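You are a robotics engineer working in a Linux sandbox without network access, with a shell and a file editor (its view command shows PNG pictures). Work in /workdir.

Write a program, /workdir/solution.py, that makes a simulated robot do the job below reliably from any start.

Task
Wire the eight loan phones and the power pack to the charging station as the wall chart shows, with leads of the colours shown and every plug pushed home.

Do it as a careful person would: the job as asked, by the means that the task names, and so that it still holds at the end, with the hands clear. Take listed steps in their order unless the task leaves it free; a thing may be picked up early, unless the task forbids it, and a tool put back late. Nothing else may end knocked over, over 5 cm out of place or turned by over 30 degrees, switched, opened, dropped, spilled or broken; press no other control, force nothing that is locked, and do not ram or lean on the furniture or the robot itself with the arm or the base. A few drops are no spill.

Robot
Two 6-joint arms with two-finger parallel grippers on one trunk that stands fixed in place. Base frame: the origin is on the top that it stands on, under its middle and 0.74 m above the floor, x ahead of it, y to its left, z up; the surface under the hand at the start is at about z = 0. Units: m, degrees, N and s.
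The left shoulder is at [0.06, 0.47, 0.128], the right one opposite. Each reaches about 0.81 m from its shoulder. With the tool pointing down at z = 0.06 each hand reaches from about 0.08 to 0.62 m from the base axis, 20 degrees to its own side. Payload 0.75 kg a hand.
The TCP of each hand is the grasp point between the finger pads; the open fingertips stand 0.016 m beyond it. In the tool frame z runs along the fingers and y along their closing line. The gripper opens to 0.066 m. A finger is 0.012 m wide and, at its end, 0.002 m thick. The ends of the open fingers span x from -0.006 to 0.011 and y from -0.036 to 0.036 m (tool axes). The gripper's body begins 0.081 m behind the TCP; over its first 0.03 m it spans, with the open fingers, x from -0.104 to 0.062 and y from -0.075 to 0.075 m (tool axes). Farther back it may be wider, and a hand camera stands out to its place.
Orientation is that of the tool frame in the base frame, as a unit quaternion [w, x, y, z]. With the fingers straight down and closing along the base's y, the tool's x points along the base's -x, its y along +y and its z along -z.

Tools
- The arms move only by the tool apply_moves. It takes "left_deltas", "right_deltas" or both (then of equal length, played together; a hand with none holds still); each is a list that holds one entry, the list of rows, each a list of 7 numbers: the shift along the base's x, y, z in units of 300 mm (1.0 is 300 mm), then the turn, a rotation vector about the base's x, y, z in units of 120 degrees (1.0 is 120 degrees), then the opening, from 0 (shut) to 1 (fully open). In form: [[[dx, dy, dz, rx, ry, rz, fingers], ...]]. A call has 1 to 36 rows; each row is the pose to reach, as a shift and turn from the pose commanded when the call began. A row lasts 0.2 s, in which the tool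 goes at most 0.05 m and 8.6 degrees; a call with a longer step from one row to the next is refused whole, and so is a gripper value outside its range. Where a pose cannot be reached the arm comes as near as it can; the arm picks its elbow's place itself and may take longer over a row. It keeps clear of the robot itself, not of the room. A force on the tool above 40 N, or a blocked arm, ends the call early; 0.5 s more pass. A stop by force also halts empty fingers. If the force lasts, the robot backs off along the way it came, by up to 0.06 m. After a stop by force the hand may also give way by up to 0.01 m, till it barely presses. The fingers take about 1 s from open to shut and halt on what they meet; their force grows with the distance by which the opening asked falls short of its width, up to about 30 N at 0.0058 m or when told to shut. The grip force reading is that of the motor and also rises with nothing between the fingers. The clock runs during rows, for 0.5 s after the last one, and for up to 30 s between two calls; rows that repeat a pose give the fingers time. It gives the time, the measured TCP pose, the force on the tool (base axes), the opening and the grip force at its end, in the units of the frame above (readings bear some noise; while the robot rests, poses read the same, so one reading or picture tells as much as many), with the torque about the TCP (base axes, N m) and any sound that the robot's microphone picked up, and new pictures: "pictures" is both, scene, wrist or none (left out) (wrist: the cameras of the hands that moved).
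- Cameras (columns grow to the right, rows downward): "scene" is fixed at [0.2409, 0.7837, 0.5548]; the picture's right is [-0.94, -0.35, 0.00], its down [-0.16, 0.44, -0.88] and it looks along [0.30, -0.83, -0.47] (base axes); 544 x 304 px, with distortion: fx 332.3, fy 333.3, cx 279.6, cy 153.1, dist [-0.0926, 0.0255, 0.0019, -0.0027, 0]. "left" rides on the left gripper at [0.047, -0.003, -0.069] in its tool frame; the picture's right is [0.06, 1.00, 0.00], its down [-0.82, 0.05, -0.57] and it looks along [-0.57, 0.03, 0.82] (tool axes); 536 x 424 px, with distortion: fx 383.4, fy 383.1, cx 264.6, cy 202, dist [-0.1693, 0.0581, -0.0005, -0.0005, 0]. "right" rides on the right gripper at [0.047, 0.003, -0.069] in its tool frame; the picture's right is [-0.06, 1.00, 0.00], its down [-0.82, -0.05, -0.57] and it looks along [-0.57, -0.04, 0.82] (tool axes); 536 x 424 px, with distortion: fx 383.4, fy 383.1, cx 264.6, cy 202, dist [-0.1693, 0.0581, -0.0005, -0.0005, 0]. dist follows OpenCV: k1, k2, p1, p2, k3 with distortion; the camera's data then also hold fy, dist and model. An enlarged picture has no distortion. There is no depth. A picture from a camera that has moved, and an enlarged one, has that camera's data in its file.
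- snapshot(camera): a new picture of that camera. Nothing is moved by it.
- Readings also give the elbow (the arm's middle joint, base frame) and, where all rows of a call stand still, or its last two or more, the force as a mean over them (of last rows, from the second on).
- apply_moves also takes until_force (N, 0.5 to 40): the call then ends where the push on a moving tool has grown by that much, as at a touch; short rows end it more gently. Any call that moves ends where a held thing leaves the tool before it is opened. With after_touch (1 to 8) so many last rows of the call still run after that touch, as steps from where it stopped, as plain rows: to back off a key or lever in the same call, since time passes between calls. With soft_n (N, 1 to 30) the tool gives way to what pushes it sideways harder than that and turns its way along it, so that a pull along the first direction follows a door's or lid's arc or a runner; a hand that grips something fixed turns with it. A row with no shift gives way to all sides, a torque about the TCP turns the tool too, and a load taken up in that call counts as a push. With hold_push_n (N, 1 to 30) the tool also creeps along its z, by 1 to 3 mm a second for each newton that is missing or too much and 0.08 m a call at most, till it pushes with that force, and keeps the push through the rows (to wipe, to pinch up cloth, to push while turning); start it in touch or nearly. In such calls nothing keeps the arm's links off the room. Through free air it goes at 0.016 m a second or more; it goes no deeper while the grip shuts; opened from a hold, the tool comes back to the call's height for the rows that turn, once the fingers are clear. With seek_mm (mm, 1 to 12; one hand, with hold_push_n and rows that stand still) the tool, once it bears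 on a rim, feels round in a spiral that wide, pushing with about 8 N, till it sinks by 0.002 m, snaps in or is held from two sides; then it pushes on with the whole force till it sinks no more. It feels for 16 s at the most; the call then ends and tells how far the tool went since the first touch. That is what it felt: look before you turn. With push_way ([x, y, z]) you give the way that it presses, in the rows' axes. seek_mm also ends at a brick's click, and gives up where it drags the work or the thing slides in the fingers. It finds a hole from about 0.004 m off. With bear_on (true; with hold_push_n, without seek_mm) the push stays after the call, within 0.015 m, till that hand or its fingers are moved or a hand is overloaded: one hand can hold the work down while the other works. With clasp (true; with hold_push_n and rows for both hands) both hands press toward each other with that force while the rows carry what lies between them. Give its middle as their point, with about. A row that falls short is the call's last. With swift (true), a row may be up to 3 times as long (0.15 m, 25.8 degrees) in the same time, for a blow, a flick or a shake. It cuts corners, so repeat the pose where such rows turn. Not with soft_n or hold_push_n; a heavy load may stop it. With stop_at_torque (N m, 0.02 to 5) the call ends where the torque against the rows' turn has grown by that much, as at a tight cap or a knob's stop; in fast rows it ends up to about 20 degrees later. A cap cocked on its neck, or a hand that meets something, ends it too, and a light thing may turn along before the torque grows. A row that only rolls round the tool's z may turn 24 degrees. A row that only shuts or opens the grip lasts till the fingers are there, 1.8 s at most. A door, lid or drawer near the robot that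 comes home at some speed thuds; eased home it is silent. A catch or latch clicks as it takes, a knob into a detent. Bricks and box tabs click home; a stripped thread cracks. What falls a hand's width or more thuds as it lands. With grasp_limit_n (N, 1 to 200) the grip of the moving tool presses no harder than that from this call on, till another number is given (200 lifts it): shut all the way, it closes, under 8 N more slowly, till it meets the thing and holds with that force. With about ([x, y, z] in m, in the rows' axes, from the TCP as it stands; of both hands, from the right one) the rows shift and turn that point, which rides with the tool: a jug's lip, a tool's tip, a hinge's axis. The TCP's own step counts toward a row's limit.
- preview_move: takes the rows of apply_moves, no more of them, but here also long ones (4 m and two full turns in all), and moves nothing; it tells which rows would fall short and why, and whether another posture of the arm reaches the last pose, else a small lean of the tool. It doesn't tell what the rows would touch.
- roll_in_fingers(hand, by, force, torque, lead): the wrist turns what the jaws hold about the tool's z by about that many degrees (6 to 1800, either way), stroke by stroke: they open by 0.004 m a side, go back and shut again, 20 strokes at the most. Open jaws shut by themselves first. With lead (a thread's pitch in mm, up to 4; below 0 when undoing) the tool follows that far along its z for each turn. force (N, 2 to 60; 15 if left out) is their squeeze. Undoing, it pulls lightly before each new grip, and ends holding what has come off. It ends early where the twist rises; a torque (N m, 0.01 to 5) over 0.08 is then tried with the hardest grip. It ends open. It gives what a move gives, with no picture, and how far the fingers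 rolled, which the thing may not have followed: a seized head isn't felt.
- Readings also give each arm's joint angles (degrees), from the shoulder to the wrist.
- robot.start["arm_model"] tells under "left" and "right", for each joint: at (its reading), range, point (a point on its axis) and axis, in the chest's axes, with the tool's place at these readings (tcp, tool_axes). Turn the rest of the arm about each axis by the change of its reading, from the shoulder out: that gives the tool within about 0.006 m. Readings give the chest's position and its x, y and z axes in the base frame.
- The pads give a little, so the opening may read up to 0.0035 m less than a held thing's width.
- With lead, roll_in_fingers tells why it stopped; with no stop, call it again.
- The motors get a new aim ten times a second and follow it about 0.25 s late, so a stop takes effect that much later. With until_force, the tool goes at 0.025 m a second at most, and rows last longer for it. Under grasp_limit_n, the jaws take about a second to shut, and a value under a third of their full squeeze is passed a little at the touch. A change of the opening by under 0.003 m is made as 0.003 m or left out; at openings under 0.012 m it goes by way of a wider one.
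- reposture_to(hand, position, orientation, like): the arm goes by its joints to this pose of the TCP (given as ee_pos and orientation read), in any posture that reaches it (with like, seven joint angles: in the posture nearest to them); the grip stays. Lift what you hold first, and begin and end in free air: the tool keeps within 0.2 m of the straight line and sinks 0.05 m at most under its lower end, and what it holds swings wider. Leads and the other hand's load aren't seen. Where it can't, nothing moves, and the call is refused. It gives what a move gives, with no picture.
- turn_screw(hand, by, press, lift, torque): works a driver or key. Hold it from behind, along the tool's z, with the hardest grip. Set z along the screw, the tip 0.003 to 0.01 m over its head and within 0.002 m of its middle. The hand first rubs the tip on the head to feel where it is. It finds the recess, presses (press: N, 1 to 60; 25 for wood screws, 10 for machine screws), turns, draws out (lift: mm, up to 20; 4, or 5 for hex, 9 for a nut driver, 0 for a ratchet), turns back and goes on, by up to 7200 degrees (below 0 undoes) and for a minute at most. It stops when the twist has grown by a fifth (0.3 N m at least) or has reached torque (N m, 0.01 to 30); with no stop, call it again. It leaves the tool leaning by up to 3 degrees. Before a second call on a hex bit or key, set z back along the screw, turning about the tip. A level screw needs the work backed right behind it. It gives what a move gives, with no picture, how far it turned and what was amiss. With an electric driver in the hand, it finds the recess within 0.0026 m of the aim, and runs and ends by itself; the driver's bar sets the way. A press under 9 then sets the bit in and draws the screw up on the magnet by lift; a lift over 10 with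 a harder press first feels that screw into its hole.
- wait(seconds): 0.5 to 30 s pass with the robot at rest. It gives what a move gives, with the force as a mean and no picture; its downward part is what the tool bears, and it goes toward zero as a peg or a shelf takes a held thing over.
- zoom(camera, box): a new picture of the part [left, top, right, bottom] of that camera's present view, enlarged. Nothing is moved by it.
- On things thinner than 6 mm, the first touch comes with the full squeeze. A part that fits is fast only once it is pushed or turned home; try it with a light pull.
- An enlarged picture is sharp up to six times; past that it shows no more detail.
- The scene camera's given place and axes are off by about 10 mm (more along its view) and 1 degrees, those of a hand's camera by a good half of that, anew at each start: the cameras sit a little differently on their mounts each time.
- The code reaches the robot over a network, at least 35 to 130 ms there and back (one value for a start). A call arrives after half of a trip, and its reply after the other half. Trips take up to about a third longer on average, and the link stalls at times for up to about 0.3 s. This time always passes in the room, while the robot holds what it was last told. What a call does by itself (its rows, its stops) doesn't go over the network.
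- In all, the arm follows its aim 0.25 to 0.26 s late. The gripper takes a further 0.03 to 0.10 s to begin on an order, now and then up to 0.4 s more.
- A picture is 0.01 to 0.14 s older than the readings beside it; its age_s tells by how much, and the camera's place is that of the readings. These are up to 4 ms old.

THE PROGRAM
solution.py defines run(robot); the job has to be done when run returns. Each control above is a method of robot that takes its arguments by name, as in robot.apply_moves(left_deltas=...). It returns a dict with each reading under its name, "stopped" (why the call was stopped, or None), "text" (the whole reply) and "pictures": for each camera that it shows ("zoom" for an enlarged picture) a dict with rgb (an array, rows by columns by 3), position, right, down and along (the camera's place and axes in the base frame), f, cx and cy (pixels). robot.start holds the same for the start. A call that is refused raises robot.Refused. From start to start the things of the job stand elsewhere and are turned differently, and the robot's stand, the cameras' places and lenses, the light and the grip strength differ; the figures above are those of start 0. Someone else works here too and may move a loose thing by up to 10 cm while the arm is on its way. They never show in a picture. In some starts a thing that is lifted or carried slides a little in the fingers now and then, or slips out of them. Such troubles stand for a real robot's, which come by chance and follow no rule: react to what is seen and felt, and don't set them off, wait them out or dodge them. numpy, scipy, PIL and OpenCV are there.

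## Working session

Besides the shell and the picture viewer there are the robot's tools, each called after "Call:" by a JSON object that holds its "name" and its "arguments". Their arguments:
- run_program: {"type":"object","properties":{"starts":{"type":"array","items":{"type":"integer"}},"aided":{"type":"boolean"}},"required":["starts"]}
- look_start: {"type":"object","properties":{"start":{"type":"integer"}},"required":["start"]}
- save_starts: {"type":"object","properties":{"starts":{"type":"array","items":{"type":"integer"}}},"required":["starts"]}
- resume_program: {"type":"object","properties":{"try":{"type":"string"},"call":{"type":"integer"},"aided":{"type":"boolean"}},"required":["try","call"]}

Start 0 reads:
time_s: 0.0
left_ee_pos: [0.3289, 0.1325, 0.2354]
left_orientation: [-0.003, 0.0, 1.0, 0.005]
left_ft_force: [-0.4, 0.4, -0.1]
left_moment: [0.01, -0.01, -0.04]
left_width: 0.066
left_finger_force: 0.2
left_joint angles: [51.4, 15.1, 0.0, 68.5, 0.0, 97.0, 51.4]
left_elbow: [0.145, 0.3641, 0.402]
right_ee_pos: [0.311, -0.1699, 0.2359]
right_orientation: [-0.003, -0.001, 1.0, -0.003]
right_ft_force: [0.0, 0.6, 0.1]
right_moment: [0.0, 0.0, 0.04]
right_width: 0.066
right_finger_force: 0.1
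right_joint angles: [50.1, 6.6, 0.0, 80.2, 0.2, 93.7, 49.9]
right_elbow: [0.1199, -0.398, 0.4189]
chest position: [-0.0002, -0.0002, 0.1278]
chest axes: [[1.0, 0.0, 0.0], [0.0, 1.0, 0.0], [0.0, 0.0, 1.0]]
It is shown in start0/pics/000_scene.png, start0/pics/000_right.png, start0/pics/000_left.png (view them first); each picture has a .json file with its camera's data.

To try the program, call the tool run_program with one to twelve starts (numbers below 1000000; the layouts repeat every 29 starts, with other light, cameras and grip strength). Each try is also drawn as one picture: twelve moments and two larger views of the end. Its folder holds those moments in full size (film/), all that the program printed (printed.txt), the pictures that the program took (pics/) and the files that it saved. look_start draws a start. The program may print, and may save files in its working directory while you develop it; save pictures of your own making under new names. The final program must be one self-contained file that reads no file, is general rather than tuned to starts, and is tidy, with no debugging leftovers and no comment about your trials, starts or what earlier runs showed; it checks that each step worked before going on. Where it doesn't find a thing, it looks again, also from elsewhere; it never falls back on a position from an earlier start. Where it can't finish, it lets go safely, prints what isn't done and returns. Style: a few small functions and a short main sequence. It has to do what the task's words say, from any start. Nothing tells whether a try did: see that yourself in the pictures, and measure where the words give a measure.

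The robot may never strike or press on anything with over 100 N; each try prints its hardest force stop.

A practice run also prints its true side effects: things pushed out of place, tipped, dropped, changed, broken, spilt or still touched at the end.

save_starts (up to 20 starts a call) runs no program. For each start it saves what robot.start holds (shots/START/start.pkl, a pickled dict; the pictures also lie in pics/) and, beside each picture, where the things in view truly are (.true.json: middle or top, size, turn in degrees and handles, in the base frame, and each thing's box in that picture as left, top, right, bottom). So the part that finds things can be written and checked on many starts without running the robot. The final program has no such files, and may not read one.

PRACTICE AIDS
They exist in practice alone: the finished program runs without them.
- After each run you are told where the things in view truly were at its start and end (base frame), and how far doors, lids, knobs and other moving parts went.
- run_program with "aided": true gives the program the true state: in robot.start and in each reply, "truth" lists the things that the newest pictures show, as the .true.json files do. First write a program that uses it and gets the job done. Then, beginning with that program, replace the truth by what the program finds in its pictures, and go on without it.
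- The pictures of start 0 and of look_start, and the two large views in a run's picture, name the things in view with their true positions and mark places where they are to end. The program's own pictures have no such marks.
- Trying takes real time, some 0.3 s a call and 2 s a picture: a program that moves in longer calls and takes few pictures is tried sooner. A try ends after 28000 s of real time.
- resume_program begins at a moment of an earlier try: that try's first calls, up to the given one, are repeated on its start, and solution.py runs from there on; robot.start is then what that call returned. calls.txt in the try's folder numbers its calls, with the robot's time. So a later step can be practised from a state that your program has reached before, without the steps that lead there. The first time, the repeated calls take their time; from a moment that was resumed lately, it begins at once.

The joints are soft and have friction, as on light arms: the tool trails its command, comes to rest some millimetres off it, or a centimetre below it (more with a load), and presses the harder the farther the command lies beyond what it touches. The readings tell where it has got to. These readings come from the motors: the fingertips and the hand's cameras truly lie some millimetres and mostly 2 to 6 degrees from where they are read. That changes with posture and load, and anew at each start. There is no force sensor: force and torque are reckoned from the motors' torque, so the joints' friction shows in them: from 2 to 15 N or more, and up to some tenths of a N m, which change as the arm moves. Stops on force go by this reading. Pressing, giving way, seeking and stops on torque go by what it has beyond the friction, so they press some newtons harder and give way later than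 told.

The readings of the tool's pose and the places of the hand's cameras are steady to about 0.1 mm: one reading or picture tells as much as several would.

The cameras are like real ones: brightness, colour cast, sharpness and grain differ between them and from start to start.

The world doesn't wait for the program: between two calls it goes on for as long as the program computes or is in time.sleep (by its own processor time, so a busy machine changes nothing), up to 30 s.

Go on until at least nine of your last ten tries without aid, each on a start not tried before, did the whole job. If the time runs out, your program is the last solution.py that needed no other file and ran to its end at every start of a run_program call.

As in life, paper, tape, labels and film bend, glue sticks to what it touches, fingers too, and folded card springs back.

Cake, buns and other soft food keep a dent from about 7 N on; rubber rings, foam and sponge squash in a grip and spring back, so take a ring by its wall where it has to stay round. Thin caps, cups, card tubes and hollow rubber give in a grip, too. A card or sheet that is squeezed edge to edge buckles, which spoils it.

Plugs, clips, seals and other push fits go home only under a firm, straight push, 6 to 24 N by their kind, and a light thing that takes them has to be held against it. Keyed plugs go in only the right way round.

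```bash
cd /workdir; ls -laR . | head -50; cat start0/pics/*.json; nproc; free -g; python3 -V; pip list 2>/dev/null
```

```text
.:
total 16
drwxr-xr-x  4 agent agent 4096 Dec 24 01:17 .
drwxr-xr-x 22 root  root  4096 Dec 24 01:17 ..
drwxr-xr-x  2 agent agent 4096 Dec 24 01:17 pics
drwxr-xr-x  3 agent agent 4096 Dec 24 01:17 start0

./pics:
total 8
drwxr-xr-x 2 agent agent 4096 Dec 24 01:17 .
drwxr-xr-x 4 agent agent 4096 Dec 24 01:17 ..

./start0:
total 12
drwxr-xr-x 3 agent agent 4096 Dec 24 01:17 .
drwxr-xr-x 4 agent agent 4096 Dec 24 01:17 ..
drwxr-xr-x 2 agent agent 4096 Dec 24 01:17 pics

./start0/pics:
total 804
drwxr-xr-x 2 agent agent   4096 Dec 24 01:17 .
drwxr-xr-x 3 agent agent   4096 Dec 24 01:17 ..
-rw-r--r-- 1 agent agent    278 Jan  1  1970 000_left.json
-rw-r--r-- 1 agent agent 253121 Jan  1  1970 000_left.png
-rw-r--r-- 1 agent agent    281 Jan  1  1970 000_right.json
-rw-r--r-- 1 agent agent 325488 Jan  1  1970 000_right.png
-rw-r--r-- 1 agent agent    277 Jan  1  1970 000_scene.json
-rw-r--r-- 1 agent agent 219295 Jan  1  1970 000_scene.png
{"position": [0.2816, 0.1282, 0.3049], "right": [-0.0587, 0.9982, 0.0094], "down": [0.8217, 0.0431, 0.5683], "along": [0.5669, 0.0411, -0.8228], "f": 383.4, "cx": 264.6, "cy": 202.0, "fy": 383.1, "dist": [-0.1693, 0.0581, -0.0005, -0.0005, 0], "model": "radial", "age_s": 0.038}{"position": [0.2647, -0.1654, 0.3042], "right": [0.0585, 0.9983, -0.0072], "down": [0.8218, -0.0441, 0.5681], "along": [0.5668, -0.0391, -0.8229], "f": 383.4, "cx": 264.6, "cy": 202.0, "fy": 383.1, "dist": [-0.1693, 0.0581, -0.0005, -0.0005, 0], "model": "radial", "age_s": 0.025}{"position": [0.2409, 0.7837, 0.5548], "right": [-0.9383, -0.3457, 0.0], "down": [-0.163, 0.4423, -0.8819], "along": [0.3049, -0.8275, -0.4714], "f": 332.3, "cx": 279.6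, "cy": 153.1, "fy": 333.3, "dist": [-0.0926, 0.0255, 0.0019, -0.0027, 0], "model": "radial", "age_s": 0.118}2
               total        used        free      shared  buff/cache   available
Mem:               3           0           3           0           0           3
Swap:              0           0           0
Python 3.13.15
```

View /workdir/start0/pics/000_scene.png

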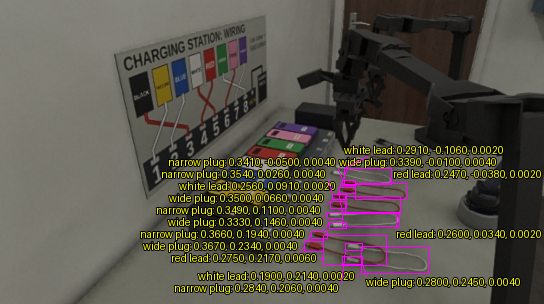

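View /workdir/start0/pics/000_right.png

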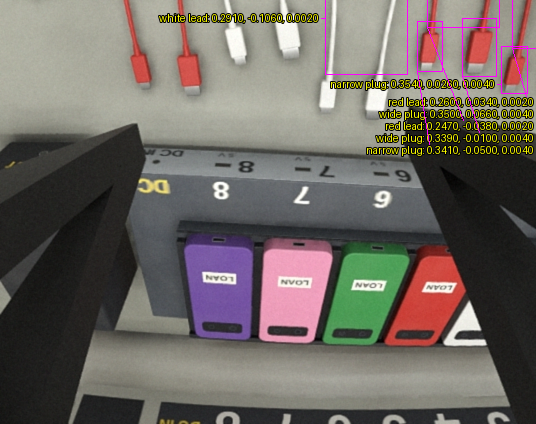

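View /workdir/start0/pics/000_left.png

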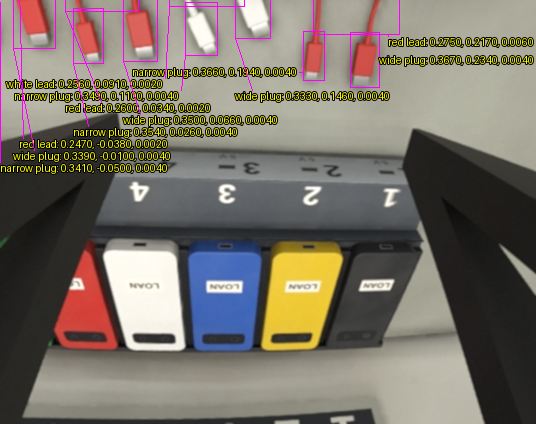

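Call:
{"name": "save_starts", "arguments": {"starts": [0,1,2,3,4,5,6,7,8,9,10,11]}}

```text
shots/0: start.pkl, pics/000_scene.true.json, pics/000_right.true.json, pics/000_left.true.json
shots/1: start.pkl, pics/000_scene.true.json, pics/000_right.true.json, pics/000_left.true.json
shots/2: start.pkl, pics/000_scene.true.json, pics/000_right.true.json, pics/000_left.true.json
shots/3: start.pkl, pics/000_scene.true.json, pics/000_right.true.json, pics/000_left.true.json
shots/4: start.pkl, pics/000_scene.true.json, pics/000_right.true.json, pics/000_left.true.json
shots/5: start.pkl, pics/000_scene.true.json, pics/000_right.true.json, pics/000_left.true.json
shots/6: start.pkl, pics/000_scene.true.json, pics/000_right.true.json, pics/000_left.true.json
shots/7: start.pkl, pics/000_scene.true.json, pics/000_right.true.json, pics/000_left.true.json
shots/8: start.pkl, pics/000_scene.true.json, pics/000_right.true.json, pics/000_left.true.json
shots/9: start.pkl, pics/000_scene.true.json, pics/000_right.true.json, pics/000_left.true.json
shots/10: start.pkl, pics/000_scene.true.json, pics/000_right.true.json, pics/000_left.true.json
shots/11: start.pkl, pics/000_scene.true.json, pics/000_right.true.json, pics/000_left.true.json
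```

Call:
{"name": "look_start", "arguments": {"start": 1}}

```text
time_s: 0.0
left_ee_pos: [0.3167, 0.1601, 0.2358]
left_orientation: [-0.003, 0.0, 1.0, 0.004]
left_ft_force: [0.3, 0.6, -0.1]
left_moment: [-0.03, -0.01, 0.0]
left_width: 0.0659
left_finger_force: 0.1
left_joint angles: [50.4, 8.9, 0.0, 77.2, 0.0, 94.5, 50.4]
left_elbow: [0.1271, 0.3891, 0.4149]
right_ee_pos: [0.3287, -0.1319, 0.2348]
right_orientation: [-0.002, 0.0, 1.0, -0.006]
right_ft_force: [-0.9, -0.1, 0.3]
right_moment: [0.06, -0.06, 0.0]
right_width: 0.0659
right_finger_force: 0.1
right_joint angles: [51.7, 15.2, 0.0, 68.5, -0.2, 97.0, 51.5]
right_elbow: [0.1441, -0.363, 0.4022]
chest position: [0.0001, 0.0, 0.128]
chest axes: [[1.0, -0.0002, 0.0], [0.0002, 1.0, 0.0], [0.0, 0.0, 1.0]]
pictures: runs/002_start1/pics/000_scene.png, runs/002_start1/pics/000_right.png, runs/002_start1/pics/000_left.png
```

```bash
cd /workdir; ls -R shots/0; for c in scene left right; do echo == $c; python3 -c "
import json;d=json.load(open('shots/0/pics/000_$c.true.json'))
print(type(d))
for x in (d if isinstance(d,list) else d.items()): print(x)"; done; python3 -c "
import pickle
d=pickle.load(open('shots/0/start.pkl','rb'))
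for k,v in d.items():
    if k=='pictures':
        for c,p in v.items(): print(c,{a:(b if a!='rgb' else b.shape) for a,b in p.items()})
    else: print(k,':',v)
"; python3 -c "
import numpy,scipy,cv2,PIL;print(numpy.__version__,scipy.__version__,cv2.__version__,PIL.__version__)
import importlib
for m in ['matplotlib','mujoco','torch','sklearn','numba','skimage']:
    try: importlib.import_module(m);print(m,'ok')
    except Exception as e: print(m,'no')
"
```

```text
shots/0:
pics
start.pkl

shots/0/pics:
000_left.json
000_left.png
000_left.true.json
000_right.json
000_right.png
000_right.true.json
000_scene.json
000_scene.png
000_scene.true.json
== scene
<class 'dict'>
('time_s', 0.0)
('things', [{'name': 'white lead', 'centre': [0.19, 0.214, 0.002], 'corners': [[0.267, 0.203, 0.004], [0.26, 0.243, 0.004], [0.13, 0.22, 0.002], [0.135, 0.192, 0.002]], 'top_z': 0.004, 'box': [361, 246, 428, 273]}, {'name': 'wide plug', 'centre': [0.28, 0.245, 0.004], 'size': [0.016, 0.008, 0.042], 'yaw': -83.0, 'tilt': 90, 'foot_top_z': [0.0, 0.009], 'box': [342, 256, 362, 264]}, {'name': 'narrow plug', 'centre': [0.284, 0.206, 0.004], 'size': [0.012, 0.007, 0.038], 'yaw': -83.0, 'tilt': 90, 'foot_top_z': [0.0, 0.007], 'box': [345, 243, 362, 250]}, {'name': 'red lead', 'centre': [0.275, 0.217, 0.006], 'corners': [[0.349, 0.194, 0.004], [0.347, 0.234, 0.004], [0.223, 0.238, 0.009], [0.224, 0.194, 0.005]], 'top_z': 0.012, 'box': [323, 235, 386, 265]}, {'name': 'wide plug', 'centre': [0.367, 0.234, 0.004], 'size': [0.016, 0.008, 0.042], 'yaw': -91.0, 'tilt': 90, 'foot_top_z': [0.0, 0.009], 'box': [304, 241, 323, 251]}, {'name': 'narrow plug', 'centre': [0.366, 0.194, 0.004], 'size': [0.012, 0.007, 0.038], 'yaw': -91.0, 'tilt': 90, 'foot_top_z': [0.0, 0.007], 'box': [311, 231, 327, 238]}, {'name':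 'white lead', 'centre': [0.256, 0.091, 0.002], 'corners': [[0.333, 0.102, 0.004], [0.315, 0.138, 0.004], [0.196, 0.081, 0.002], [0.209, 0.056, 0.002]], 'top_z': 0.004, 'box': [342, 212, 399, 226]}, {'name': 'wide plug', 'centre': [0.333, 0.146, 0.004], 'size': [0.016, 0.008, 0.042], 'yaw': -67.0, 'tilt': 90, 'foot_top_z': [0.0, 0.009], 'box': [329, 222, 346, 228]}, {'name': 'narrow plug', 'centre': [0.349, 0.11, 0.004], 'size': [0.012, 0.007, 0.038], 'yaw': -67.0, 'tilt': 90, 'foot_top_z': [0.0, 0.007], 'box': [327, 212, 342, 218]}, {'name': 'red lead', 'centre': [0.26, 0.034, 0.002], 'corners': [[0.336, 0.024, 0.004], [0.33, 0.064, 0.004], [0.198, 0.037, 0.002], [0.202, 0.009, 0.002]], 'top_z': 0.004, 'box': [345, 196, 400, 213]}, {'name': 'wide plug', 'centre': [0.35, 0.066, 0.004], 'size': [0.016, 0.008, 0.042], 'yaw': -83.0, 'tilt': 90, 'foot_top_z': [0.0, 0.009], 'box': [330, 201, 346, 208]}, {'name': 'narrow plug', 'centre': [0.354, 0.026, 0.004], 'size': [0.012, 0.007, 0.038], 'yaw': -83.0, 'tilt': 90, 'foot_top_z': [0.0, 0.007], 'box': [332, 194, 346, 199]}, {'name': 'red lead', 'centre': [0.247, -0.038, 0.002], 'corners': [[0.324, -0.052, 0.004], [0.319, -0.012, 0.004], [0.186, -0.031, 0.002], [0.189, -0.06, 0.002]], 'top_z': 0.004, 'box': [355, 183, 406, 199]}, {'name': 'wide plug', 'centre': [0.339, -0.01, 0.004], 'size': [0.016, 0.008, 0.042], 'yaw': -86.0, 'tilt': 90, 'foot_top_z': [0.0, 0.009], 'box': [339, 187, 355, 193]}, {'name': 'narrow plug', 'centre': [0.341, -0.05, 0.004], 'size': [0.012, 0.007, 0.038], 'yaw': -86.0, 'tilt': 90, 'foot_top_z': [0.0, 0.007], 'box': [342, 180, 355, 185]}, {'name': 'white lead', 'centre': [0.291, -0.106, 0.002], 'corners': [[0.366, -0.126, 0.004], [0.364, -0.086, 0.004], [0.232, -0.092, 0.002], [0.234, -0.121, 0.002]],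 'top_z': 0.004, 'box': [344, 168, 391, 184]}])
== left
<class 'dict'>
('time_s', 0.0)
('things', [{'name': 'white lead', 'centre': [0.19, 0.214, 0.002], 'corners': [[0.267, 0.203, 0.004], [0.26, 0.243, 0.004], [0.13, 0.22, 0.002], [0.135, 0.192, 0.002]], 'top_z': 0.004}, {'name': 'wide plug', 'centre': [0.28, 0.245, 0.004], 'size': [0.016, 0.008, 0.042], 'yaw': -83.0, 'tilt': 90, 'foot_top_z': [0.0, 0.009]}, {'name': 'narrow plug', 'centre': [0.284, 0.206, 0.004], 'size': [0.012, 0.007, 0.038], 'yaw': -83.0, 'tilt': 90, 'foot_top_z': [0.0, 0.007]}, {'name': 'red lead', 'centre': [0.275, 0.217, 0.006], 'corners': [[0.349, 0.194, 0.004], [0.347, 0.234, 0.004], [0.223, 0.238, 0.009], [0.224, 0.194, 0.005]], 'top_z': 0.012, 'box': [313, -34, 399, 34]}, {'name': 'wide plug', 'centre': [0.367, 0.234, 0.004], 'size': [0.016, 0.008, 0.042], 'yaw': -91.0, 'tilt': 90, 'foot_top_z': [0.0, 0.009], 'box': [350, 32, 379, 87]}, {'name': 'narrow plug', 'centre': [0.366, 0.194, 0.004], 'size': [0.012, 0.007, 0.038], 'yaw': -91.0, 'tilt': 90, 'foot_top_z': [0.0, 0.007], 'box': [303, 31, 324, 80]}, {'name': 'white lead', 'centre': [0.256, 0.091, 0.002], 'corners': [[0.333, 0.102, 0.004], [0.315, 0.138, 0.004], [0.196, 0.081, 0.002], [0.209, 0.056, 0.002]], 'top_z': 0.004, 'box': [169, -35, 244, 6]}, {'name': 'wide plug', 'centre': [0.333, 0.146, 0.004], 'size': [0.016, 0.008, 0.042], 'yaw': -67.0, 'tilt': 90, 'foot_top_z': [0.0, 0.009], 'box': [235, -23, 270, 38]}, {'name': 'narrow plug', 'centre': [0.349, 0.11, 0.004], 'size': [0.012, 0.007, 0.038], 'yaw': -67.0, 'tilt': 90, 'foot_top_z': [0.0, 0.007], 'box': [185, 2, 217, 55]}, {'name': 'red lead', 'centre': [0.26, 0.034, 0.002], 'corners': [[0.336, 0.024, 0.004], [0.33, 0.064, 0.004], [0.198, 0.037, 0.002], [0.202, 0.009, 0.002]], 'top_z':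 0.004, 'box': [65, -31, 138, 11]}, {'name': 'wide plug', 'centre': [0.35, 0.066, 0.004], 'size': [0.016, 0.008, 0.042], 'yaw': -83.0, 'tilt': 90, 'foot_top_z': [0.0, 0.009], 'box': [123, -2, 157, 61]}, {'name': 'narrow plug', 'centre': [0.354, 0.026, 0.004], 'size': [0.012, 0.007, 0.038], 'yaw': -83.0, 'tilt': 90, 'foot_top_z': [0.0, 0.007], 'box': [73, 8, 103, 63]}, {'name': 'red lead', 'centre': [0.247, -0.038, 0.002], 'corners': [[0.324, -0.052, 0.004], [0.319, -0.012, 0.004], [0.186, -0.031, 0.002], [0.189, -0.06, 0.002]], 'top_z': 0.004, 'box': [19, -24, 27, -14]}, {'name': 'wide plug', 'centre': [0.339, -0.01, 0.004], 'size': [0.016, 0.008, 0.042], 'yaw': -86.0, 'tilt': 90, 'foot_top_z': [0.0, 0.009], 'box': [13, -18, 55, 48]}, {'name': 'narrow plug', 'centre': [0.341, -0.05, 0.004], 'size': [0.012, 0.007, 0.038], 'yaw': -86.0, 'tilt': 90, 'foot_top_z': [0.0, 0.007], 'box': [-23, 2, 0, 49]}, {'name': 'white lead', 'centre': [0.291, -0.106, 0.002], 'corners': [[0.366, -0.126, 0.004], [0.364, -0.086, 0.004], [0.232, -0.092, 0.002], [0.234, -0.121, 0.002]], 'top_z': 0.004}])
== right
<class 'dict'>
('time_s', 0.0)
('things', [{'name': 'white lead', 'centre': [0.19, 0.214, 0.002], 'corners': [[0.267, 0.203, 0.004], [0.26, 0.243, 0.004], [0.13, 0.22, 0.002], [0.135, 0.192, 0.002]], 'top_z': 0.004}, {'name': 'wide plug', 'centre': [0.28, 0.245, 0.004], 'size': [0.016, 0.008, 0.042], 'yaw': -83.0, 'tilt': 90, 'foot_top_z': [0.0, 0.009]}, {'name': 'narrow plug', 'centre': [0.284, 0.206, 0.004], 'size': [0.012, 0.007, 0.038], 'yaw': -83.0, 'tilt': 90, 'foot_top_z': [0.0, 0.007]}, {'name': 'red lead', 'centre': [0.275, 0.217, 0.006], 'corners': [[0.349, 0.194, 0.004], [0.347, 0.234, 0.004], [0.223, 0.238, 0.009], [0.224, 0.194, 0.005]], 'top_z': 0.012}, {'name': 'wide plug',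 'centre': [0.367, 0.234, 0.004], 'size': [0.016, 0.008, 0.042], 'yaw': -91.0, 'tilt': 90, 'foot_top_z': [0.0, 0.009]}, {'name': 'narrow plug', 'centre': [0.366, 0.194, 0.004], 'size': [0.012, 0.007, 0.038], 'yaw': -91.0, 'tilt': 90, 'foot_top_z': [0.0, 0.007]}, {'name': 'white lead', 'centre': [0.256, 0.091, 0.002], 'corners': [[0.333, 0.102, 0.004], [0.315, 0.138, 0.004], [0.196, 0.081, 0.002], [0.209, 0.056, 0.002]], 'top_z': 0.004}, {'name': 'wide plug', 'centre': [0.333, 0.146, 0.004], 'size': [0.016, 0.008, 0.042], 'yaw': -67.0, 'tilt': 90, 'foot_top_z': [0.0, 0.009]}, {'name': 'narrow plug', 'centre': [0.349, 0.11, 0.004], 'size': [0.012, 0.007, 0.038], 'yaw': -67.0, 'tilt': 90, 'foot_top_z': [0.0, 0.007]}, {'name': 'red lead', 'centre': [0.26, 0.034, 0.002], 'corners': [[0.336, 0.024, 0.004], [0.33, 0.064, 0.004], [0.198, 0.037, 0.002], [0.202, 0.009, 0.002]], 'top_z': 0.004, 'box': [512, -23, 541, 48]}, {'name': 'wide plug', 'centre': [0.35, 0.066, 0.004], 'size': [0.016, 0.008, 0.042], 'yaw': -83.0, 'tilt': 90, 'foot_top_z': [0.0, 0.009], 'box': [544, 58, 554, 93]}, {'name': 'narrow plug', 'centre': [0.354, 0.026, 0.004], 'size': [0.012, 0.007, 0.038], 'yaw': -83.0, 'tilt': 90, 'foot_top_z': [0.0, 0.007], 'box': [501, 46, 527, 93]}, {'name': 'red lead', 'centre': [0.247, -0.038, 0.002], 'corners': [[0.324, -0.052, 0.004], [0.319, -0.012, 0.004], [0.186, -0.031, 0.002], [0.189, -0.06, 0.002]], 'top_z': 0.004, 'box': [427, -29, 499, 27]}, {'name': 'wide plug', 'centre': [0.339, -0.01, 0.004], 'size': [0.016, 0.008, 0.042], 'yaw': -86.0, 'tilt': 90, 'foot_top_z': [0.0, 0.009], 'box': [462, 18, 496, 76]}, {'name': 'narrow plug', 'centre': [0.341, -0.05, 0.004], 'size': [0.012, 0.007, 0.038], 'yaw': -86.0, 'tilt': 90, 'foot_top_z': [0.0, 0.007], 'box': [417, 21, 442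, 71]}, {'name': 'white lead', 'centre': [0.291, -0.106, 0.002], 'corners': [[0.366, -0.126, 0.004], [0.364, -0.086, 0.004], [0.232, -0.092, 0.002], [0.234, -0.121, 0.002]], 'top_z': 0.004, 'box': [325, -34, 407, 74]}])
stopped : None
text : time_s: 0.0
left_ee_pos: [0.3289, 0.1325, 0.2354]
left_orientation: [-0.003, 0.0, 1.0, 0.005]
left_ft_force: [-0.4, 0.4, -0.1]
left_moment: [0.01, -0.01, -0.04]
left_width: 0.066
left_finger_force: 0.2
left_joint angles: [51.4, 15.1, 0.0, 68.5, 0.0, 97.0, 51.4]
left_elbow: [0.145, 0.3641, 0.402]
right_ee_pos: [0.311, -0.1699, 0.2359]
right_orientation: [-0.003, -0.001, 1.0, -0.003]
right_ft_force: [0.0, 0.6, 0.1]
right_moment: [0.0, 0.0, 0.04]
right_width: 0.066
right_finger_force: 0.1
right_joint angles: [50.1, 6.6, 0.0, 80.2, 0.2, 93.7, 49.9]
right_elbow: [0.1199, -0.398, 0.4189]
chest position: [-0.0002, -0.0002, 0.1278]
chest axes: [[1.0, 0.0, 0.0], [0.0, 1.0, 0.0], [0.0, 0.0, 1.0]]
time_s : 0.0
left_ee_pos : [0.3289, 0.1325, 0.2354]
left_orientation : [-0.003, 0.0, 1.0, 0.005]
left_ft_force : [-0.4, 0.4, -0.1]
left_moment : [0.01, -0.01, -0.04]
left_width : 0.066
left_finger_force : 0.2
left_joint angles : [51.4, 15.1, 0.0, 68.5, 0.0, 97.0, 51.4]
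left_elbow : [0.145, 0.3641, 0.402]
right_ee_pos : [0.311, -0.1699, 0.2359]
right_orientation : [-0.003, -0.001, 1.0, -0.003]
right_ft_force : [0.0, 0.6, 0.1]
right_moment : [0.0, 0.0, 0.04]
right_width : 0.066
right_finger_force : 0.1
right_joint angles : [50.1, 6.6, 0.0, 80.2, 0.2, 93.7, 49.9]
right_elbow : [0.1199, -0.398, 0.4189]
chest position : [-0.0002, -0.0002, 0.1278]
chest axes : [[1.0, 0.0, 0.0], [0.0, 1.0, 0.0], [0.0, 0.0, 1.0]]
scene {'position': array([0.2409, 0.7837, 0.5548]), 'right': array([-0.9383, -0.3457,  0.    ]), 'down': array([-0.163 ,  0.4423, -0.8819]), 'along': array([ 0.3049, -0.8275, -0.4714]), 'f': 332.3, 'cx': 279.6, 'cy': 153.1, 'fy': 333.3, 'dist': array([-0.0926,  0.0255,  0.0019, -0.0027,  0.    ]), 'model': 'radial', 'age_s': 0.118, 'rgb': (304, 544, 3)}
right {'position': array([ 0.2647, -0.1654,  0.3042]), 'right': array([ 0.0585,  0.9983, -0.0072]), 'down': array([ 0.8218, -0.0441,  0.5681]), 'along': array([ 0.5668, -0.0391, -0.8229]), 'f': 383.4, 'cx': 264.6, 'cy': 202.0, 'fy': 383.1, 'dist': array([-0.1693,  0.0581, -0.0005, -0.0005,  0.    ]), 'model': 'radial', 'age_s': 0.025, 'rgb': (424, 536, 3)}
left {'position': array([0.2816, 0.1282, 0.3049]), 'right': array([-0.0587,  0.9982,  0.0094]), 'down': array([0.8217, 0.0431, 0.5683]), 'along': array([ 0.5669,  0.0411, -0.8228]), 'f': 383.4, 'cx': 264.6, 'cy': 202.0, 'fy': 383.1, 'dist': array([-0.1693,  0.0581, -0.0005, -0.0005,  0.    ]), 'model': 'radial', 'age_s': 0.038, 'rgb': (424, 536, 3)}
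arm_model : {'left': {'at': [51.45, 15.14, 0.0, 68.55, 0.01, 97.04, 51.36], 'range': [[-175.0, 175.0], [-104.0, 70.0], [0.0, 0.0], [2.0, 178.0], [-175.0, 175.0], [-105.0, 126.0], [-175.0, 175.0]], 'point': [[0.06, 0.47, -0.048], [0.06, 0.47, 0.0], [0.06, 0.47, 0.0], [0.1447, 0.3638, 0.2741], [0.2685, 0.2083, 0.2961], [0.3305, 0.1306, 0.307], [0.3296, 0.1316, 0.2023]], 'axis': [[0.0, 0.0, -1.0], [0.7821, 0.6232, 0.0], [0.0, 0.0, 0.0], [0.7821, 0.6232, 0.0], [-0.6194, 0.7773, -0.1099], [0.7821, 0.6232, -0.0003], [0.0081, -0.0097, 0.9999]], 'slides': [False, False, False, False, False, False, False], 'tcp': [0.3289, 0.1325, 0.1073], 'tool_axes': [[-1.0, 0.0008, 0.0073], [0.0009, 1.0, 0.0097], [-0.0073, 0.0097, -0.9999]]}, 'right': {'at': [50.05, 6.65, 0.0, 80.21, 0.15, 93.72, 49.92], 'range': [[-175.0, 175.0], [-104.0, 70.0], [0.0, 0.0], [2.0, 178.0], [-175.0, 175.0], [-105.0, 126.0], [-175.0, 175.0]], 'point': [[0.06, -0.47, -0.048], [0.06, -0.47, 0.0], [0.06, -0.47, 0.0], [0.1203, -0.398, 0.2911], [0.2485, -0.2449, 0.3021], [0.3126, -0.1684, 0.3076], [0.3117, -0.169, 0.2028]], 'axis': [[0.0, 0.0, 1.0], [-0.7666, 0.6421, 0.0], [0.0, 0.0, 0.0], [-0.7666, 0.6421, 0.0], [0.6411, 0.7655, 0.0548], [-0.7667, 0.642, 0.0026], [-0.0085, -0.006, -0.9999]], 'slides': [False, False, False, False, False, False, False], 'tcp': [0.311, -0.1696, 0.1078], 'tool_axes': [[-1.0, -0.0016, 0.0077], [-0.0017, 1.0, -0.006], [-0.0077, -0.006, -1.0]]}}
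2.3.5 1.16.1 4.12.0 12.3.0
matplotlib no
mujoco ok
torch no
sklearn no
numba no
skimage no
```

```bash
cd /workdir; mkdir -p my; cat > my/mont.py <<'E'
import sys,cv2,numpy as np
def mont(files,cols,out,scale=1):
    ims=[cv2.imread(f) if isinstance(f,str) else f for f in files]
    ims=[cv2.resize(i,None,fx=scale,fy=scale,interpolation=cv2.INTER_CUBIC if scale>1 else cv2.INTER_AREA) for i in ims]
    h=max(i.shape[0] for i in ims);w=max(i.shape[1] for i in ims)
    rows=(len(ims)+cols-1)//cols
    M=np.zeros((rows*h,cols*w,3),np.uint8)
    for k,i in enumerate(ims):
        M[k//cols*h:k//cols*h+i.shape[0],k%cols*w:k%cols*w+i.shape[1]]=i
    cv2.imwrite(out,M)
if __name__=='__main__':
    mont(sys.argv[4:],int(sys.argv[2]),sys.argv[1],float(sys.argv[3]))
E
python3 my/mont.py my/m.png 3 1 shots/{0,1,2,3,4,5,6,7,8,9,10,11}/pics/000_scene.png;python3 my/mont.py my/m2.png 4 0.8 shots/{0,1,2,3,4,5}/pics/000_{right,left}.png
```

```text
(no output)
```

View /workdir/my/m.png

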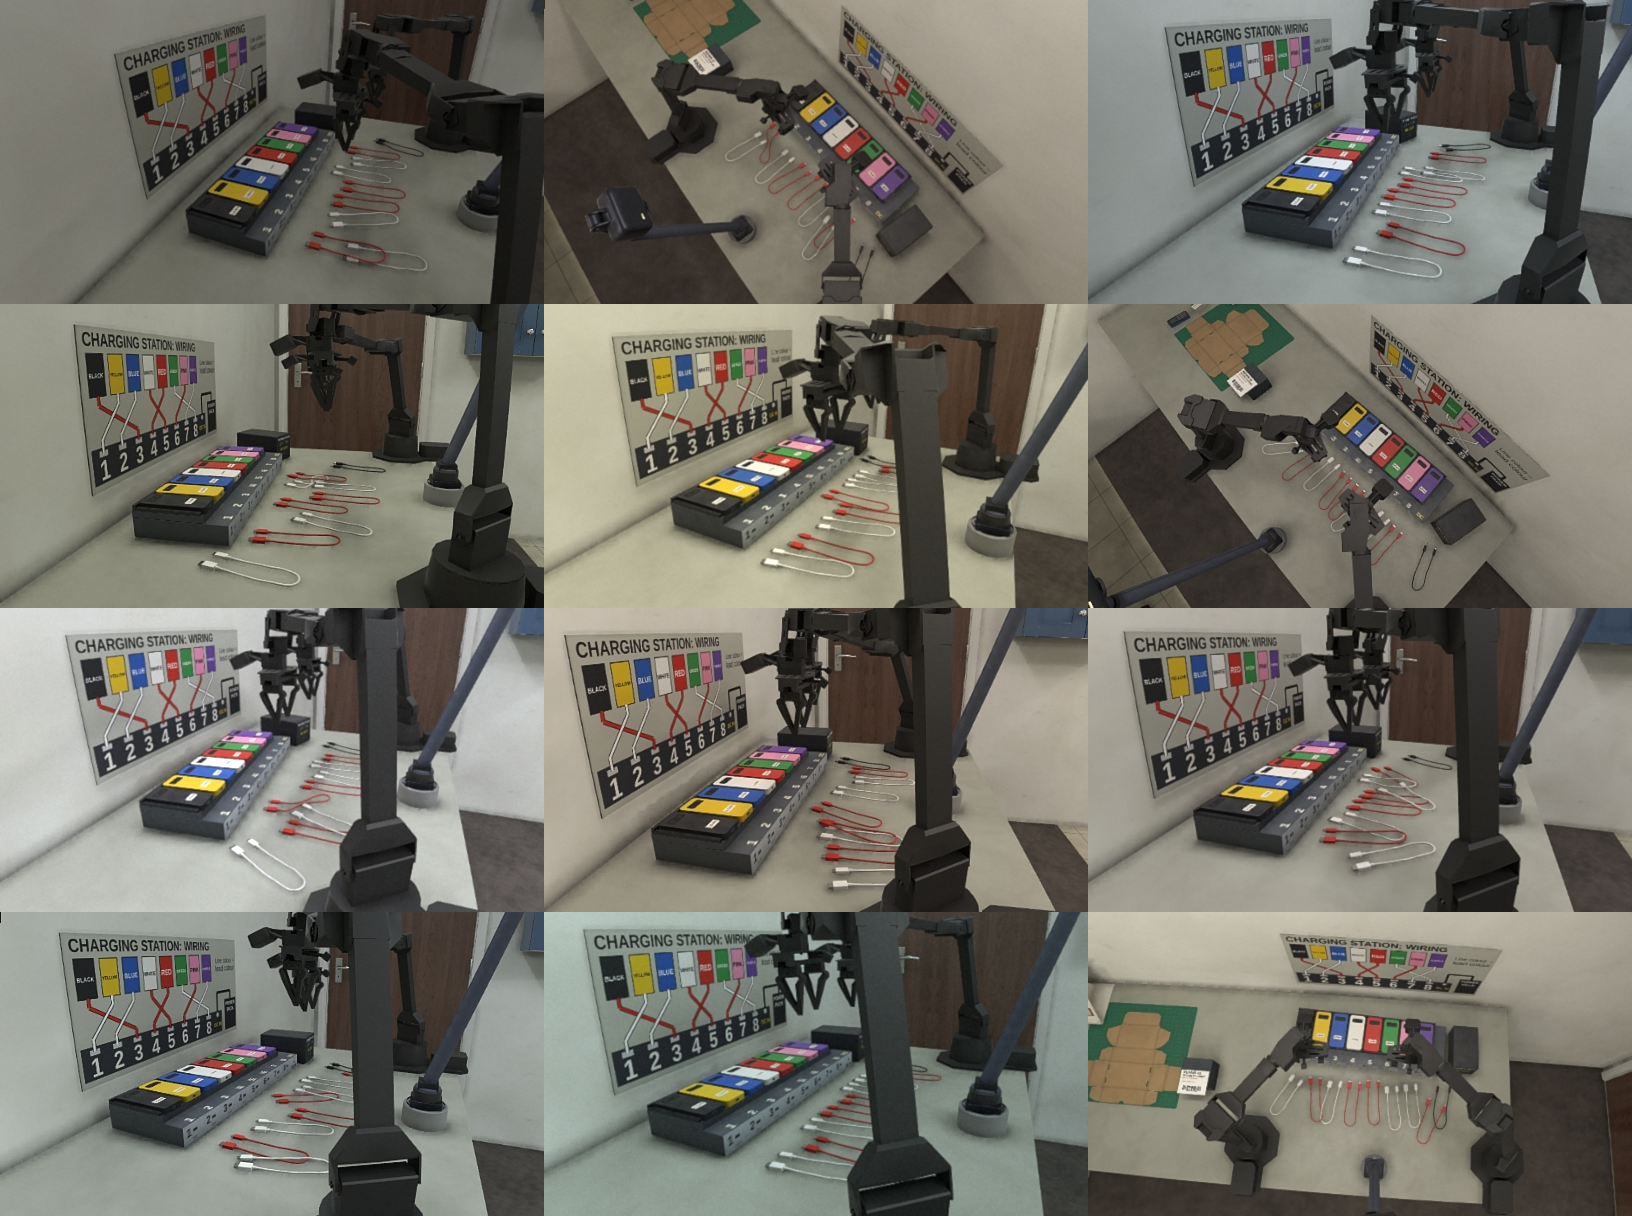

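View /workdir/my/m2.png

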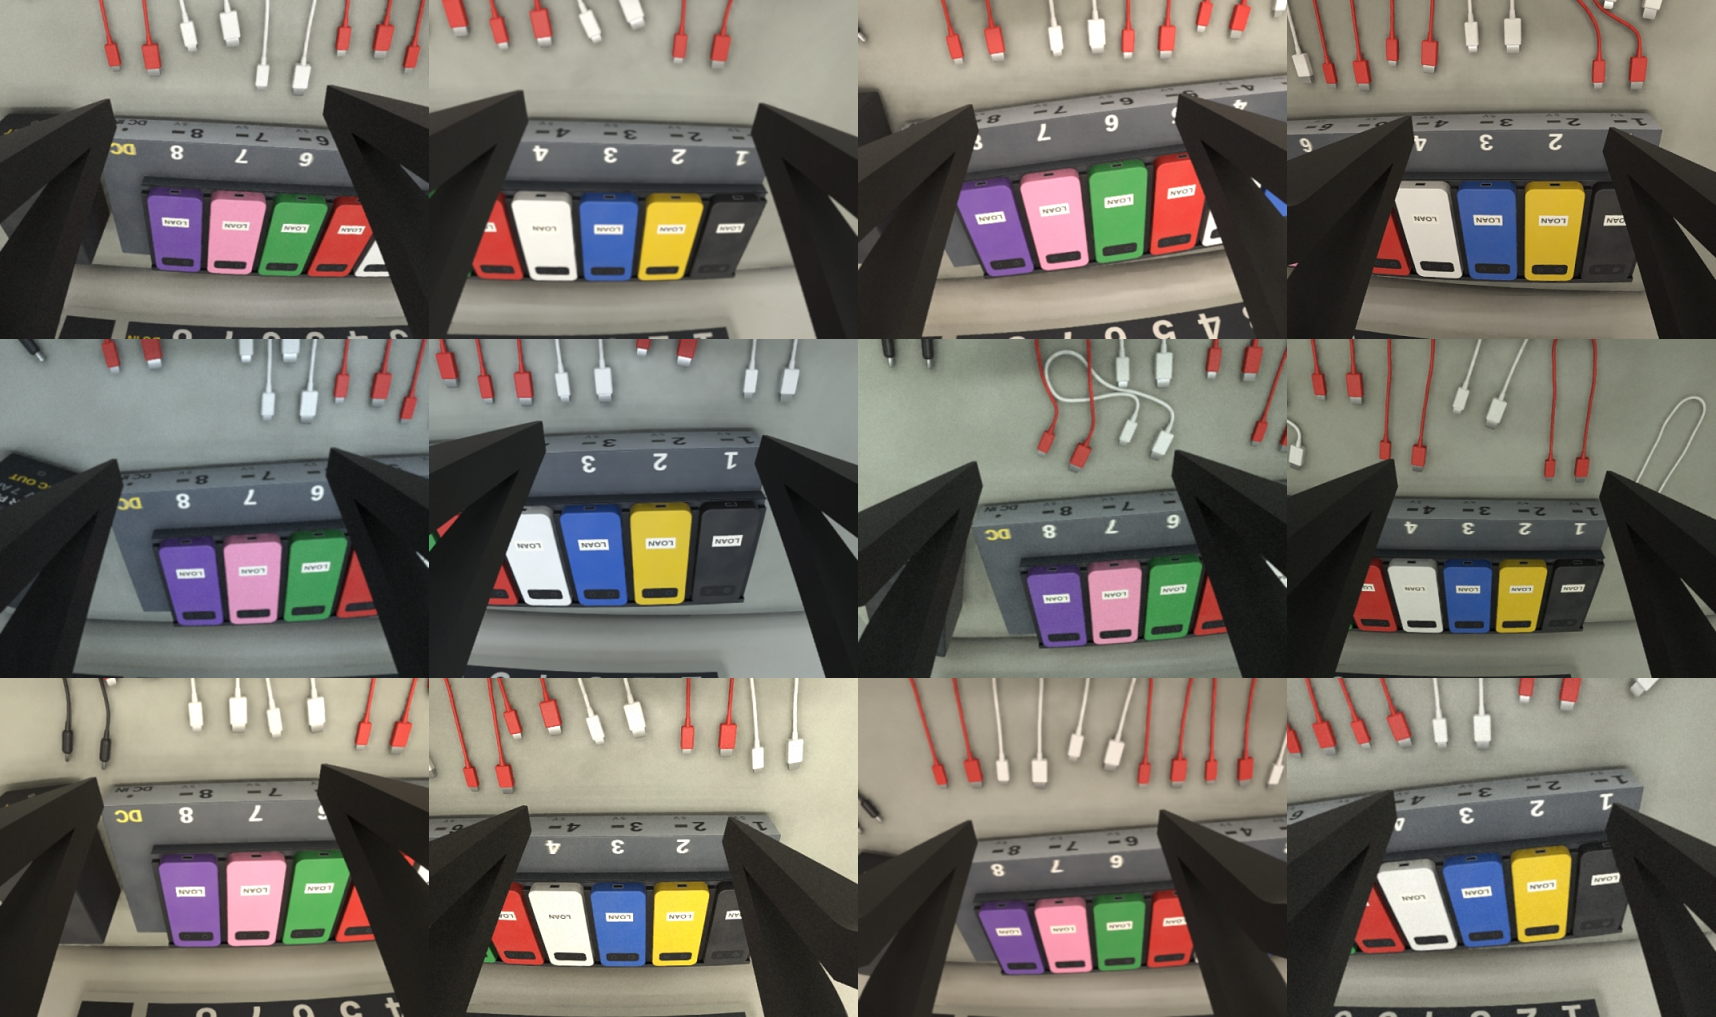

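Call:
{"name": "save_starts", "arguments": {"starts": [12,13,14,15,16,17,18,19,20,21,22,23,24,25,26,27,28]}}

```text
shots/12: start.pkl, pics/000_scene.true.json, pics/000_right.true.json, pics/000_left.true.json
shots/13: start.pkl, pics/000_scene.true.json, pics/000_right.true.json, pics/000_left.true.json
shots/14: start.pkl, pics/000_scene.true.json, pics/000_right.true.json, pics/000_left.true.json
shots/15: start.pkl, pics/000_scene.true.json, pics/000_right.true.json, pics/000_left.true.json
shots/16: start.pkl, pics/000_scene.true.json, pics/000_right.true.json, pics/000_left.true.json
shots/17: start.pkl, pics/000_scene.true.json, pics/000_right.true.json, pics/000_left.true.json
shots/18: start.pkl, pics/000_scene.true.json, pics/000_right.true.json, pics/000_left.true.json
shots/19: start.pkl, pics/000_scene.true.json, pics/000_right.true.json, pics/000_left.true.json
shots/20: start.pkl, pics/000_scene.true.json, pics/000_right.true.json, pics/000_left.true.json
shots/21: start.pkl, pics/000_scene.true.json, pics/000_right.true.json, pics/000_left.true.json
shots/22: start.pkl, pics/000_scene.true.json, pics/000_right.true.json, pics/000_left.true.json
shots/23: start.pkl, pics/000_scene.true.json, pics/000_right.true.json, pics/000_left.true.json
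shots/24: start.pkl, pics/000_scene.true.json, pics/000_right.true.json, pics/000_left.true.json
shots/25: start.pkl, pics/000_scene.true.json, pics/000_right.true.json, pics/000_left.true.json
shots/26: start.pkl, pics/000_scene.true.json, pics/000_right.true.json, pics/000_left.true.json
shots/27: start.pkl, pics/000_scene.true.json, pics/000_right.true.json, pics/000_left.true.json
shots/28: start.pkl, pics/000_scene.true.json, pics/000_right.true.json, pics/000_left.true.json
```

```bash
cd /workdir; cat > solution.py <<'E'
import time, pickle
import numpy as np
from scipy.spatial.transform import Rotation as Rot

def run(robot):
    log=[]
    st=robot.start
    print(st.get('truth'))
    cmd={}
    for h in('left','right'):
        q=st[h+'_orientation']
        cmd[h]=(np.array(st[h+'_ee_pos']),Rot.from_quat(q[1:]+q[:1]))
    def move(goals,g=1.0,**kw):
        n=1
        for h,(p,R) in goals.items():
            n=max(n,int(np.ceil(np.linalg.norm(p-cmd[h][0])/0.04)),int(np.ceil(np.degrees((R*cmd[h][1].inv()).magnitude())/8)))
        a={}
        for h,(p,R) in goals.items():
            d=np.array(p)-cmd[h][0]; r=(R*cmd[h][1].inv()).as_rotvec(degrees=True)
            a[h+'_deltas']=[[list(d*k/n/0.3)+list(r*k/n/120)+[g] for k in range(1,n+1)]]
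            cmd[h]=(np.array(p),R)
        t=time.time()
        r=robot.apply_moves(**a,**kw)
        print('move',n,round(time.time()-t,2)); print(r['text']); log.append(r)
        return r
    def zoom(c,b):
        t=time.time();r=robot.zoom(camera=c,box=b);print('zoom',round(time.time()-t,2),r['text'],r['pictures']['zoom']['rgb'].shape);log.append(r)
    D=Rot.from_quat([0,1,0,0])
    pitch=lambda a,y=0:Rot.from_euler('z',y,degrees=True)*Rot.from_euler('y',-a,degrees=True)*D
    move({'left':([0.30,0.12,0.25],pitch(50)),'right':([0.30,-0.14,0.25],pitch(50))},pictures='wrist')
    zoom('left',[130,50,400,264])
    zoom('right',[130,50,400,264])
    move({'left':([0.38,0.12,0.06],pitch(0)),'right':([0.38,-0.33,0.06],pitch(0))},pictures='wrist')
    zoom('left',[180,130,360,272])
    zoom('right',[100,100,420,353])
    move({'left':([0.37,0.12,0.04],pitch(30)),'right':([0.37,-0.33,0.04],pitch(30))},pictures='wrist')
    zoom('left',[180,60,360,202])
    zoom('right',[100,30,420,283])
    move({'left':([0.34,0.13,0.04],pitch(0)),'right':([0.30,-0.30,0.06],pitch(0))},pictures='wrist')
    zoom('left',[150,60,400,258])
    move({'left':([0.25,0.13,0.2],pitch(-30)),'right':([0.25,-0.2,0.2],pitch(-30))},pictures='both')
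    for r in log: print([t for t in r.get('truth',[]) if 'plug' not in t['name'] and 'lead' not in t['name']])
    pickle.dump(log,open('log.pkl','wb'))
E
```

```text
(no output)
```

Call:
{"name": "run_program", "arguments": {"starts": [0], "aided": true}}

```text
start 0: the program ran to its end; ended at 10 s after 12 calls; force stops 0; side effects: none; picture: runs/004_start0/film.png
truly, at the start (base frame, m): white lead middle [0.19, 0.214, 0.002]; wide plug middle [0.28, 0.245, 0.004], turned -83.0 degrees; narrow plug middle [0.284, 0.206, 0.004], turned -83.0 degrees; red lead middle [0.275, 0.217, 0.006]; wide plug middle [0.367, 0.234, 0.004], turned -91.0 degrees; narrow plug middle [0.366, 0.194, 0.004], turned -91.0 degrees; white lead middle [0.256, 0.091, 0.002]; wide plug middle [0.333, 0.146, 0.004], turned -67.0 degrees; narrow plug middle [0.349, 0.11, 0.004], turned -67.0 degrees; red lead middle [0.26, 0.034, 0.002]; wide plug middle [0.35, 0.066, 0.004], turned -83.0 degrees; narrow plug middle [0.354, 0.026, 0.004], turned -83.0 degrees; red lead middle [0.247, -0.038, 0.002]; wide plug middle [0.339, -0.01, 0.004], turned -86.0 degrees; narrow plug middle [0.341, -0.05, 0.004], turned -86.0 degrees; white lead middle [0.291, -0.106, 0.002]
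truly, at the end (base frame, m): white lead middle [0.19, 0.214, 0.002]; wide plug middle [0.28, 0.245, 0.004], turned -83.0 degrees; narrow plug middle [0.284, 0.206, 0.004], turned -83.0 degrees; red lead middle [0.275, 0.217, 0.006]; wide plug middle [0.367, 0.234, 0.004], turned -91.0 degrees; narrow plug middle [0.366, 0.194, 0.004], turned -91.0 degrees; white lead middle [0.255, 0.091, 0.002]; wide plug middle [0.333, 0.146, 0.004], turned -67.0 degrees; narrow plug middle [0.347, 0.111, 0.004], turned -67.0 degrees; red lead middle [0.26, 0.034, 0.002]; wide plug middle [0.35, 0.066, 0.004], turned -83.0 degrees; narrow plug middle [0.354, 0.026, 0.004], turned -83.0 degrees; red lead middle [0.247, -0.038, 0.002]; wide plug middle [0.339, -0.01, 0.004], turned -86.0 degrees; narrow plug middle [0.341, -0.05, 0.004], turned -86.0 degrees; white lead middle [0.291, -0.106, 0.002]
1, 0.3269, 0.3841]
right_ee_pos: [0.3684, -0.3329, 0.038]
right_orientation: [0.249, 0.002, 0.969, -0.002]
right_ft_force: [9.7, 6.2, -4.4]
right_moment: [-0.25, 0.13, -0.15]
right_width: 0.066
right_finger_force: 0.0
right_joint angles: [33.1, -2.5, 0.0, 138.9, -40.3, 24.3, 67.6]
right_elbow: [0.0989, -0.4452, 0.4301]
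left joints allow a turn about the tool's z of: [260.0, -90.0]
right joints allow a turn about the tool's z of: [100.0, -240.0]
chest position: [-0.0002, -0.0002, 0.1278]
chest axes: [[1.0, 0.0, 0.0], [0.0, 1.0, 0.0], [0.0, 0.0, 1.0]]
zoom 0.99 2.87 times; it has an f, cx and cy of its own (421, 536, 3)
zoom 0.86 1.57 times; it has an f, cx and cy of its own (421, 536, 3)
move 4 3.31
time_s: 8.0
left_ee_pos: [0.3356, 0.1337, 0.0431]
left_orientation: [0.004, 0.004, 1.0, -0.004]
left_ft_force: [-9.0, 11.3, -0.8]
left_moment: [-0.26, -0.29, -0.04]
left_width: 0.066
left_finger_force: 0.0
left_joint angles: [50.7, 22.1, 0.0, 95.9, -0.1, 61.5, 50.3]
left_elbow: [0.166, 0.34, 0.3841]
right_ee_pos: [0.2977, -0.3031, 0.0634]
right_orientation: [0.003, 0.001, 1.0, 0.003]
right_ft_force: [-8.8, -5.9, -1.4]
right_moment: [0.16, -0.36, 0.03]
right_width: 0.066
right_finger_force: 0.0
right_joint angles: [35.0, -3.7, 0.0, 127.8, 0.2, 55.4, 34.9]
right_elbow: [0.093, -0.4469, 0.4309]
left joints allow a turn about the tool's z of: [220.0, -120.0]
right joints allow a turn about the tool's z of: [140.0, -210.0]
chest position: [-0.0002, -0.0002, 0.1278]
chest axes: [[1.0, 0.0, 0.0], [0.0, 1.0, 0.0], [0.0, 0.0, 1.0]]
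zoom 0.79 2.04 times; it has an f, cx and cy of its own (421, 536, 3)
move 5 3.6
time_s: 9.7
left_ee_pos: [0.2509, 0.1305, 0.189]
left_orientation: [-0.264, -0.005, 0.964, 0.011]
left_ft_force: [0.0, 0.1, -7.8]
left_moment: [-0.14, -0.27, 0.08]
left_width: 0.066
left_finger_force: 0.1
left_joint angles: [49.5, 18.7, 0.0, 77.4, 22.8, 104.5, 51.8]
left_elbow: [0.1589, 0.3538, 0.3931]
right_ee_pos: [0.2504, -0.2031, 0.2019]
right_orientation: [-0.254, 0.003, 0.967, 0.002]
right_ft_force: [-9.8, -9.0, -4.7]
right_moment: [0.12, -0.3, -0.05]
right_width: 0.066
right_finger_force: 0.0
right_joint angles: [42.7, 7.0, 0.0, 91.2, 20.2, 103.3, 43.9]
right_elbow: [0.1298, -0.405, 0.419]
left joints allow a turn about the tool's z of: [220.0, -120.0]
right joints allow a turn about the tool's z of: [130.0, -220.0]
chest position: [-0.0002, -0.0002, 0.1278]
chest axes: [[1.0, 0.0, 0.0], [0.0, 1.0, 0.0], [0.0, 0.0, 1.0]]
[]
[]
[]
[]
[]
[]
[]
[]
[]
[]
[]
[]
```

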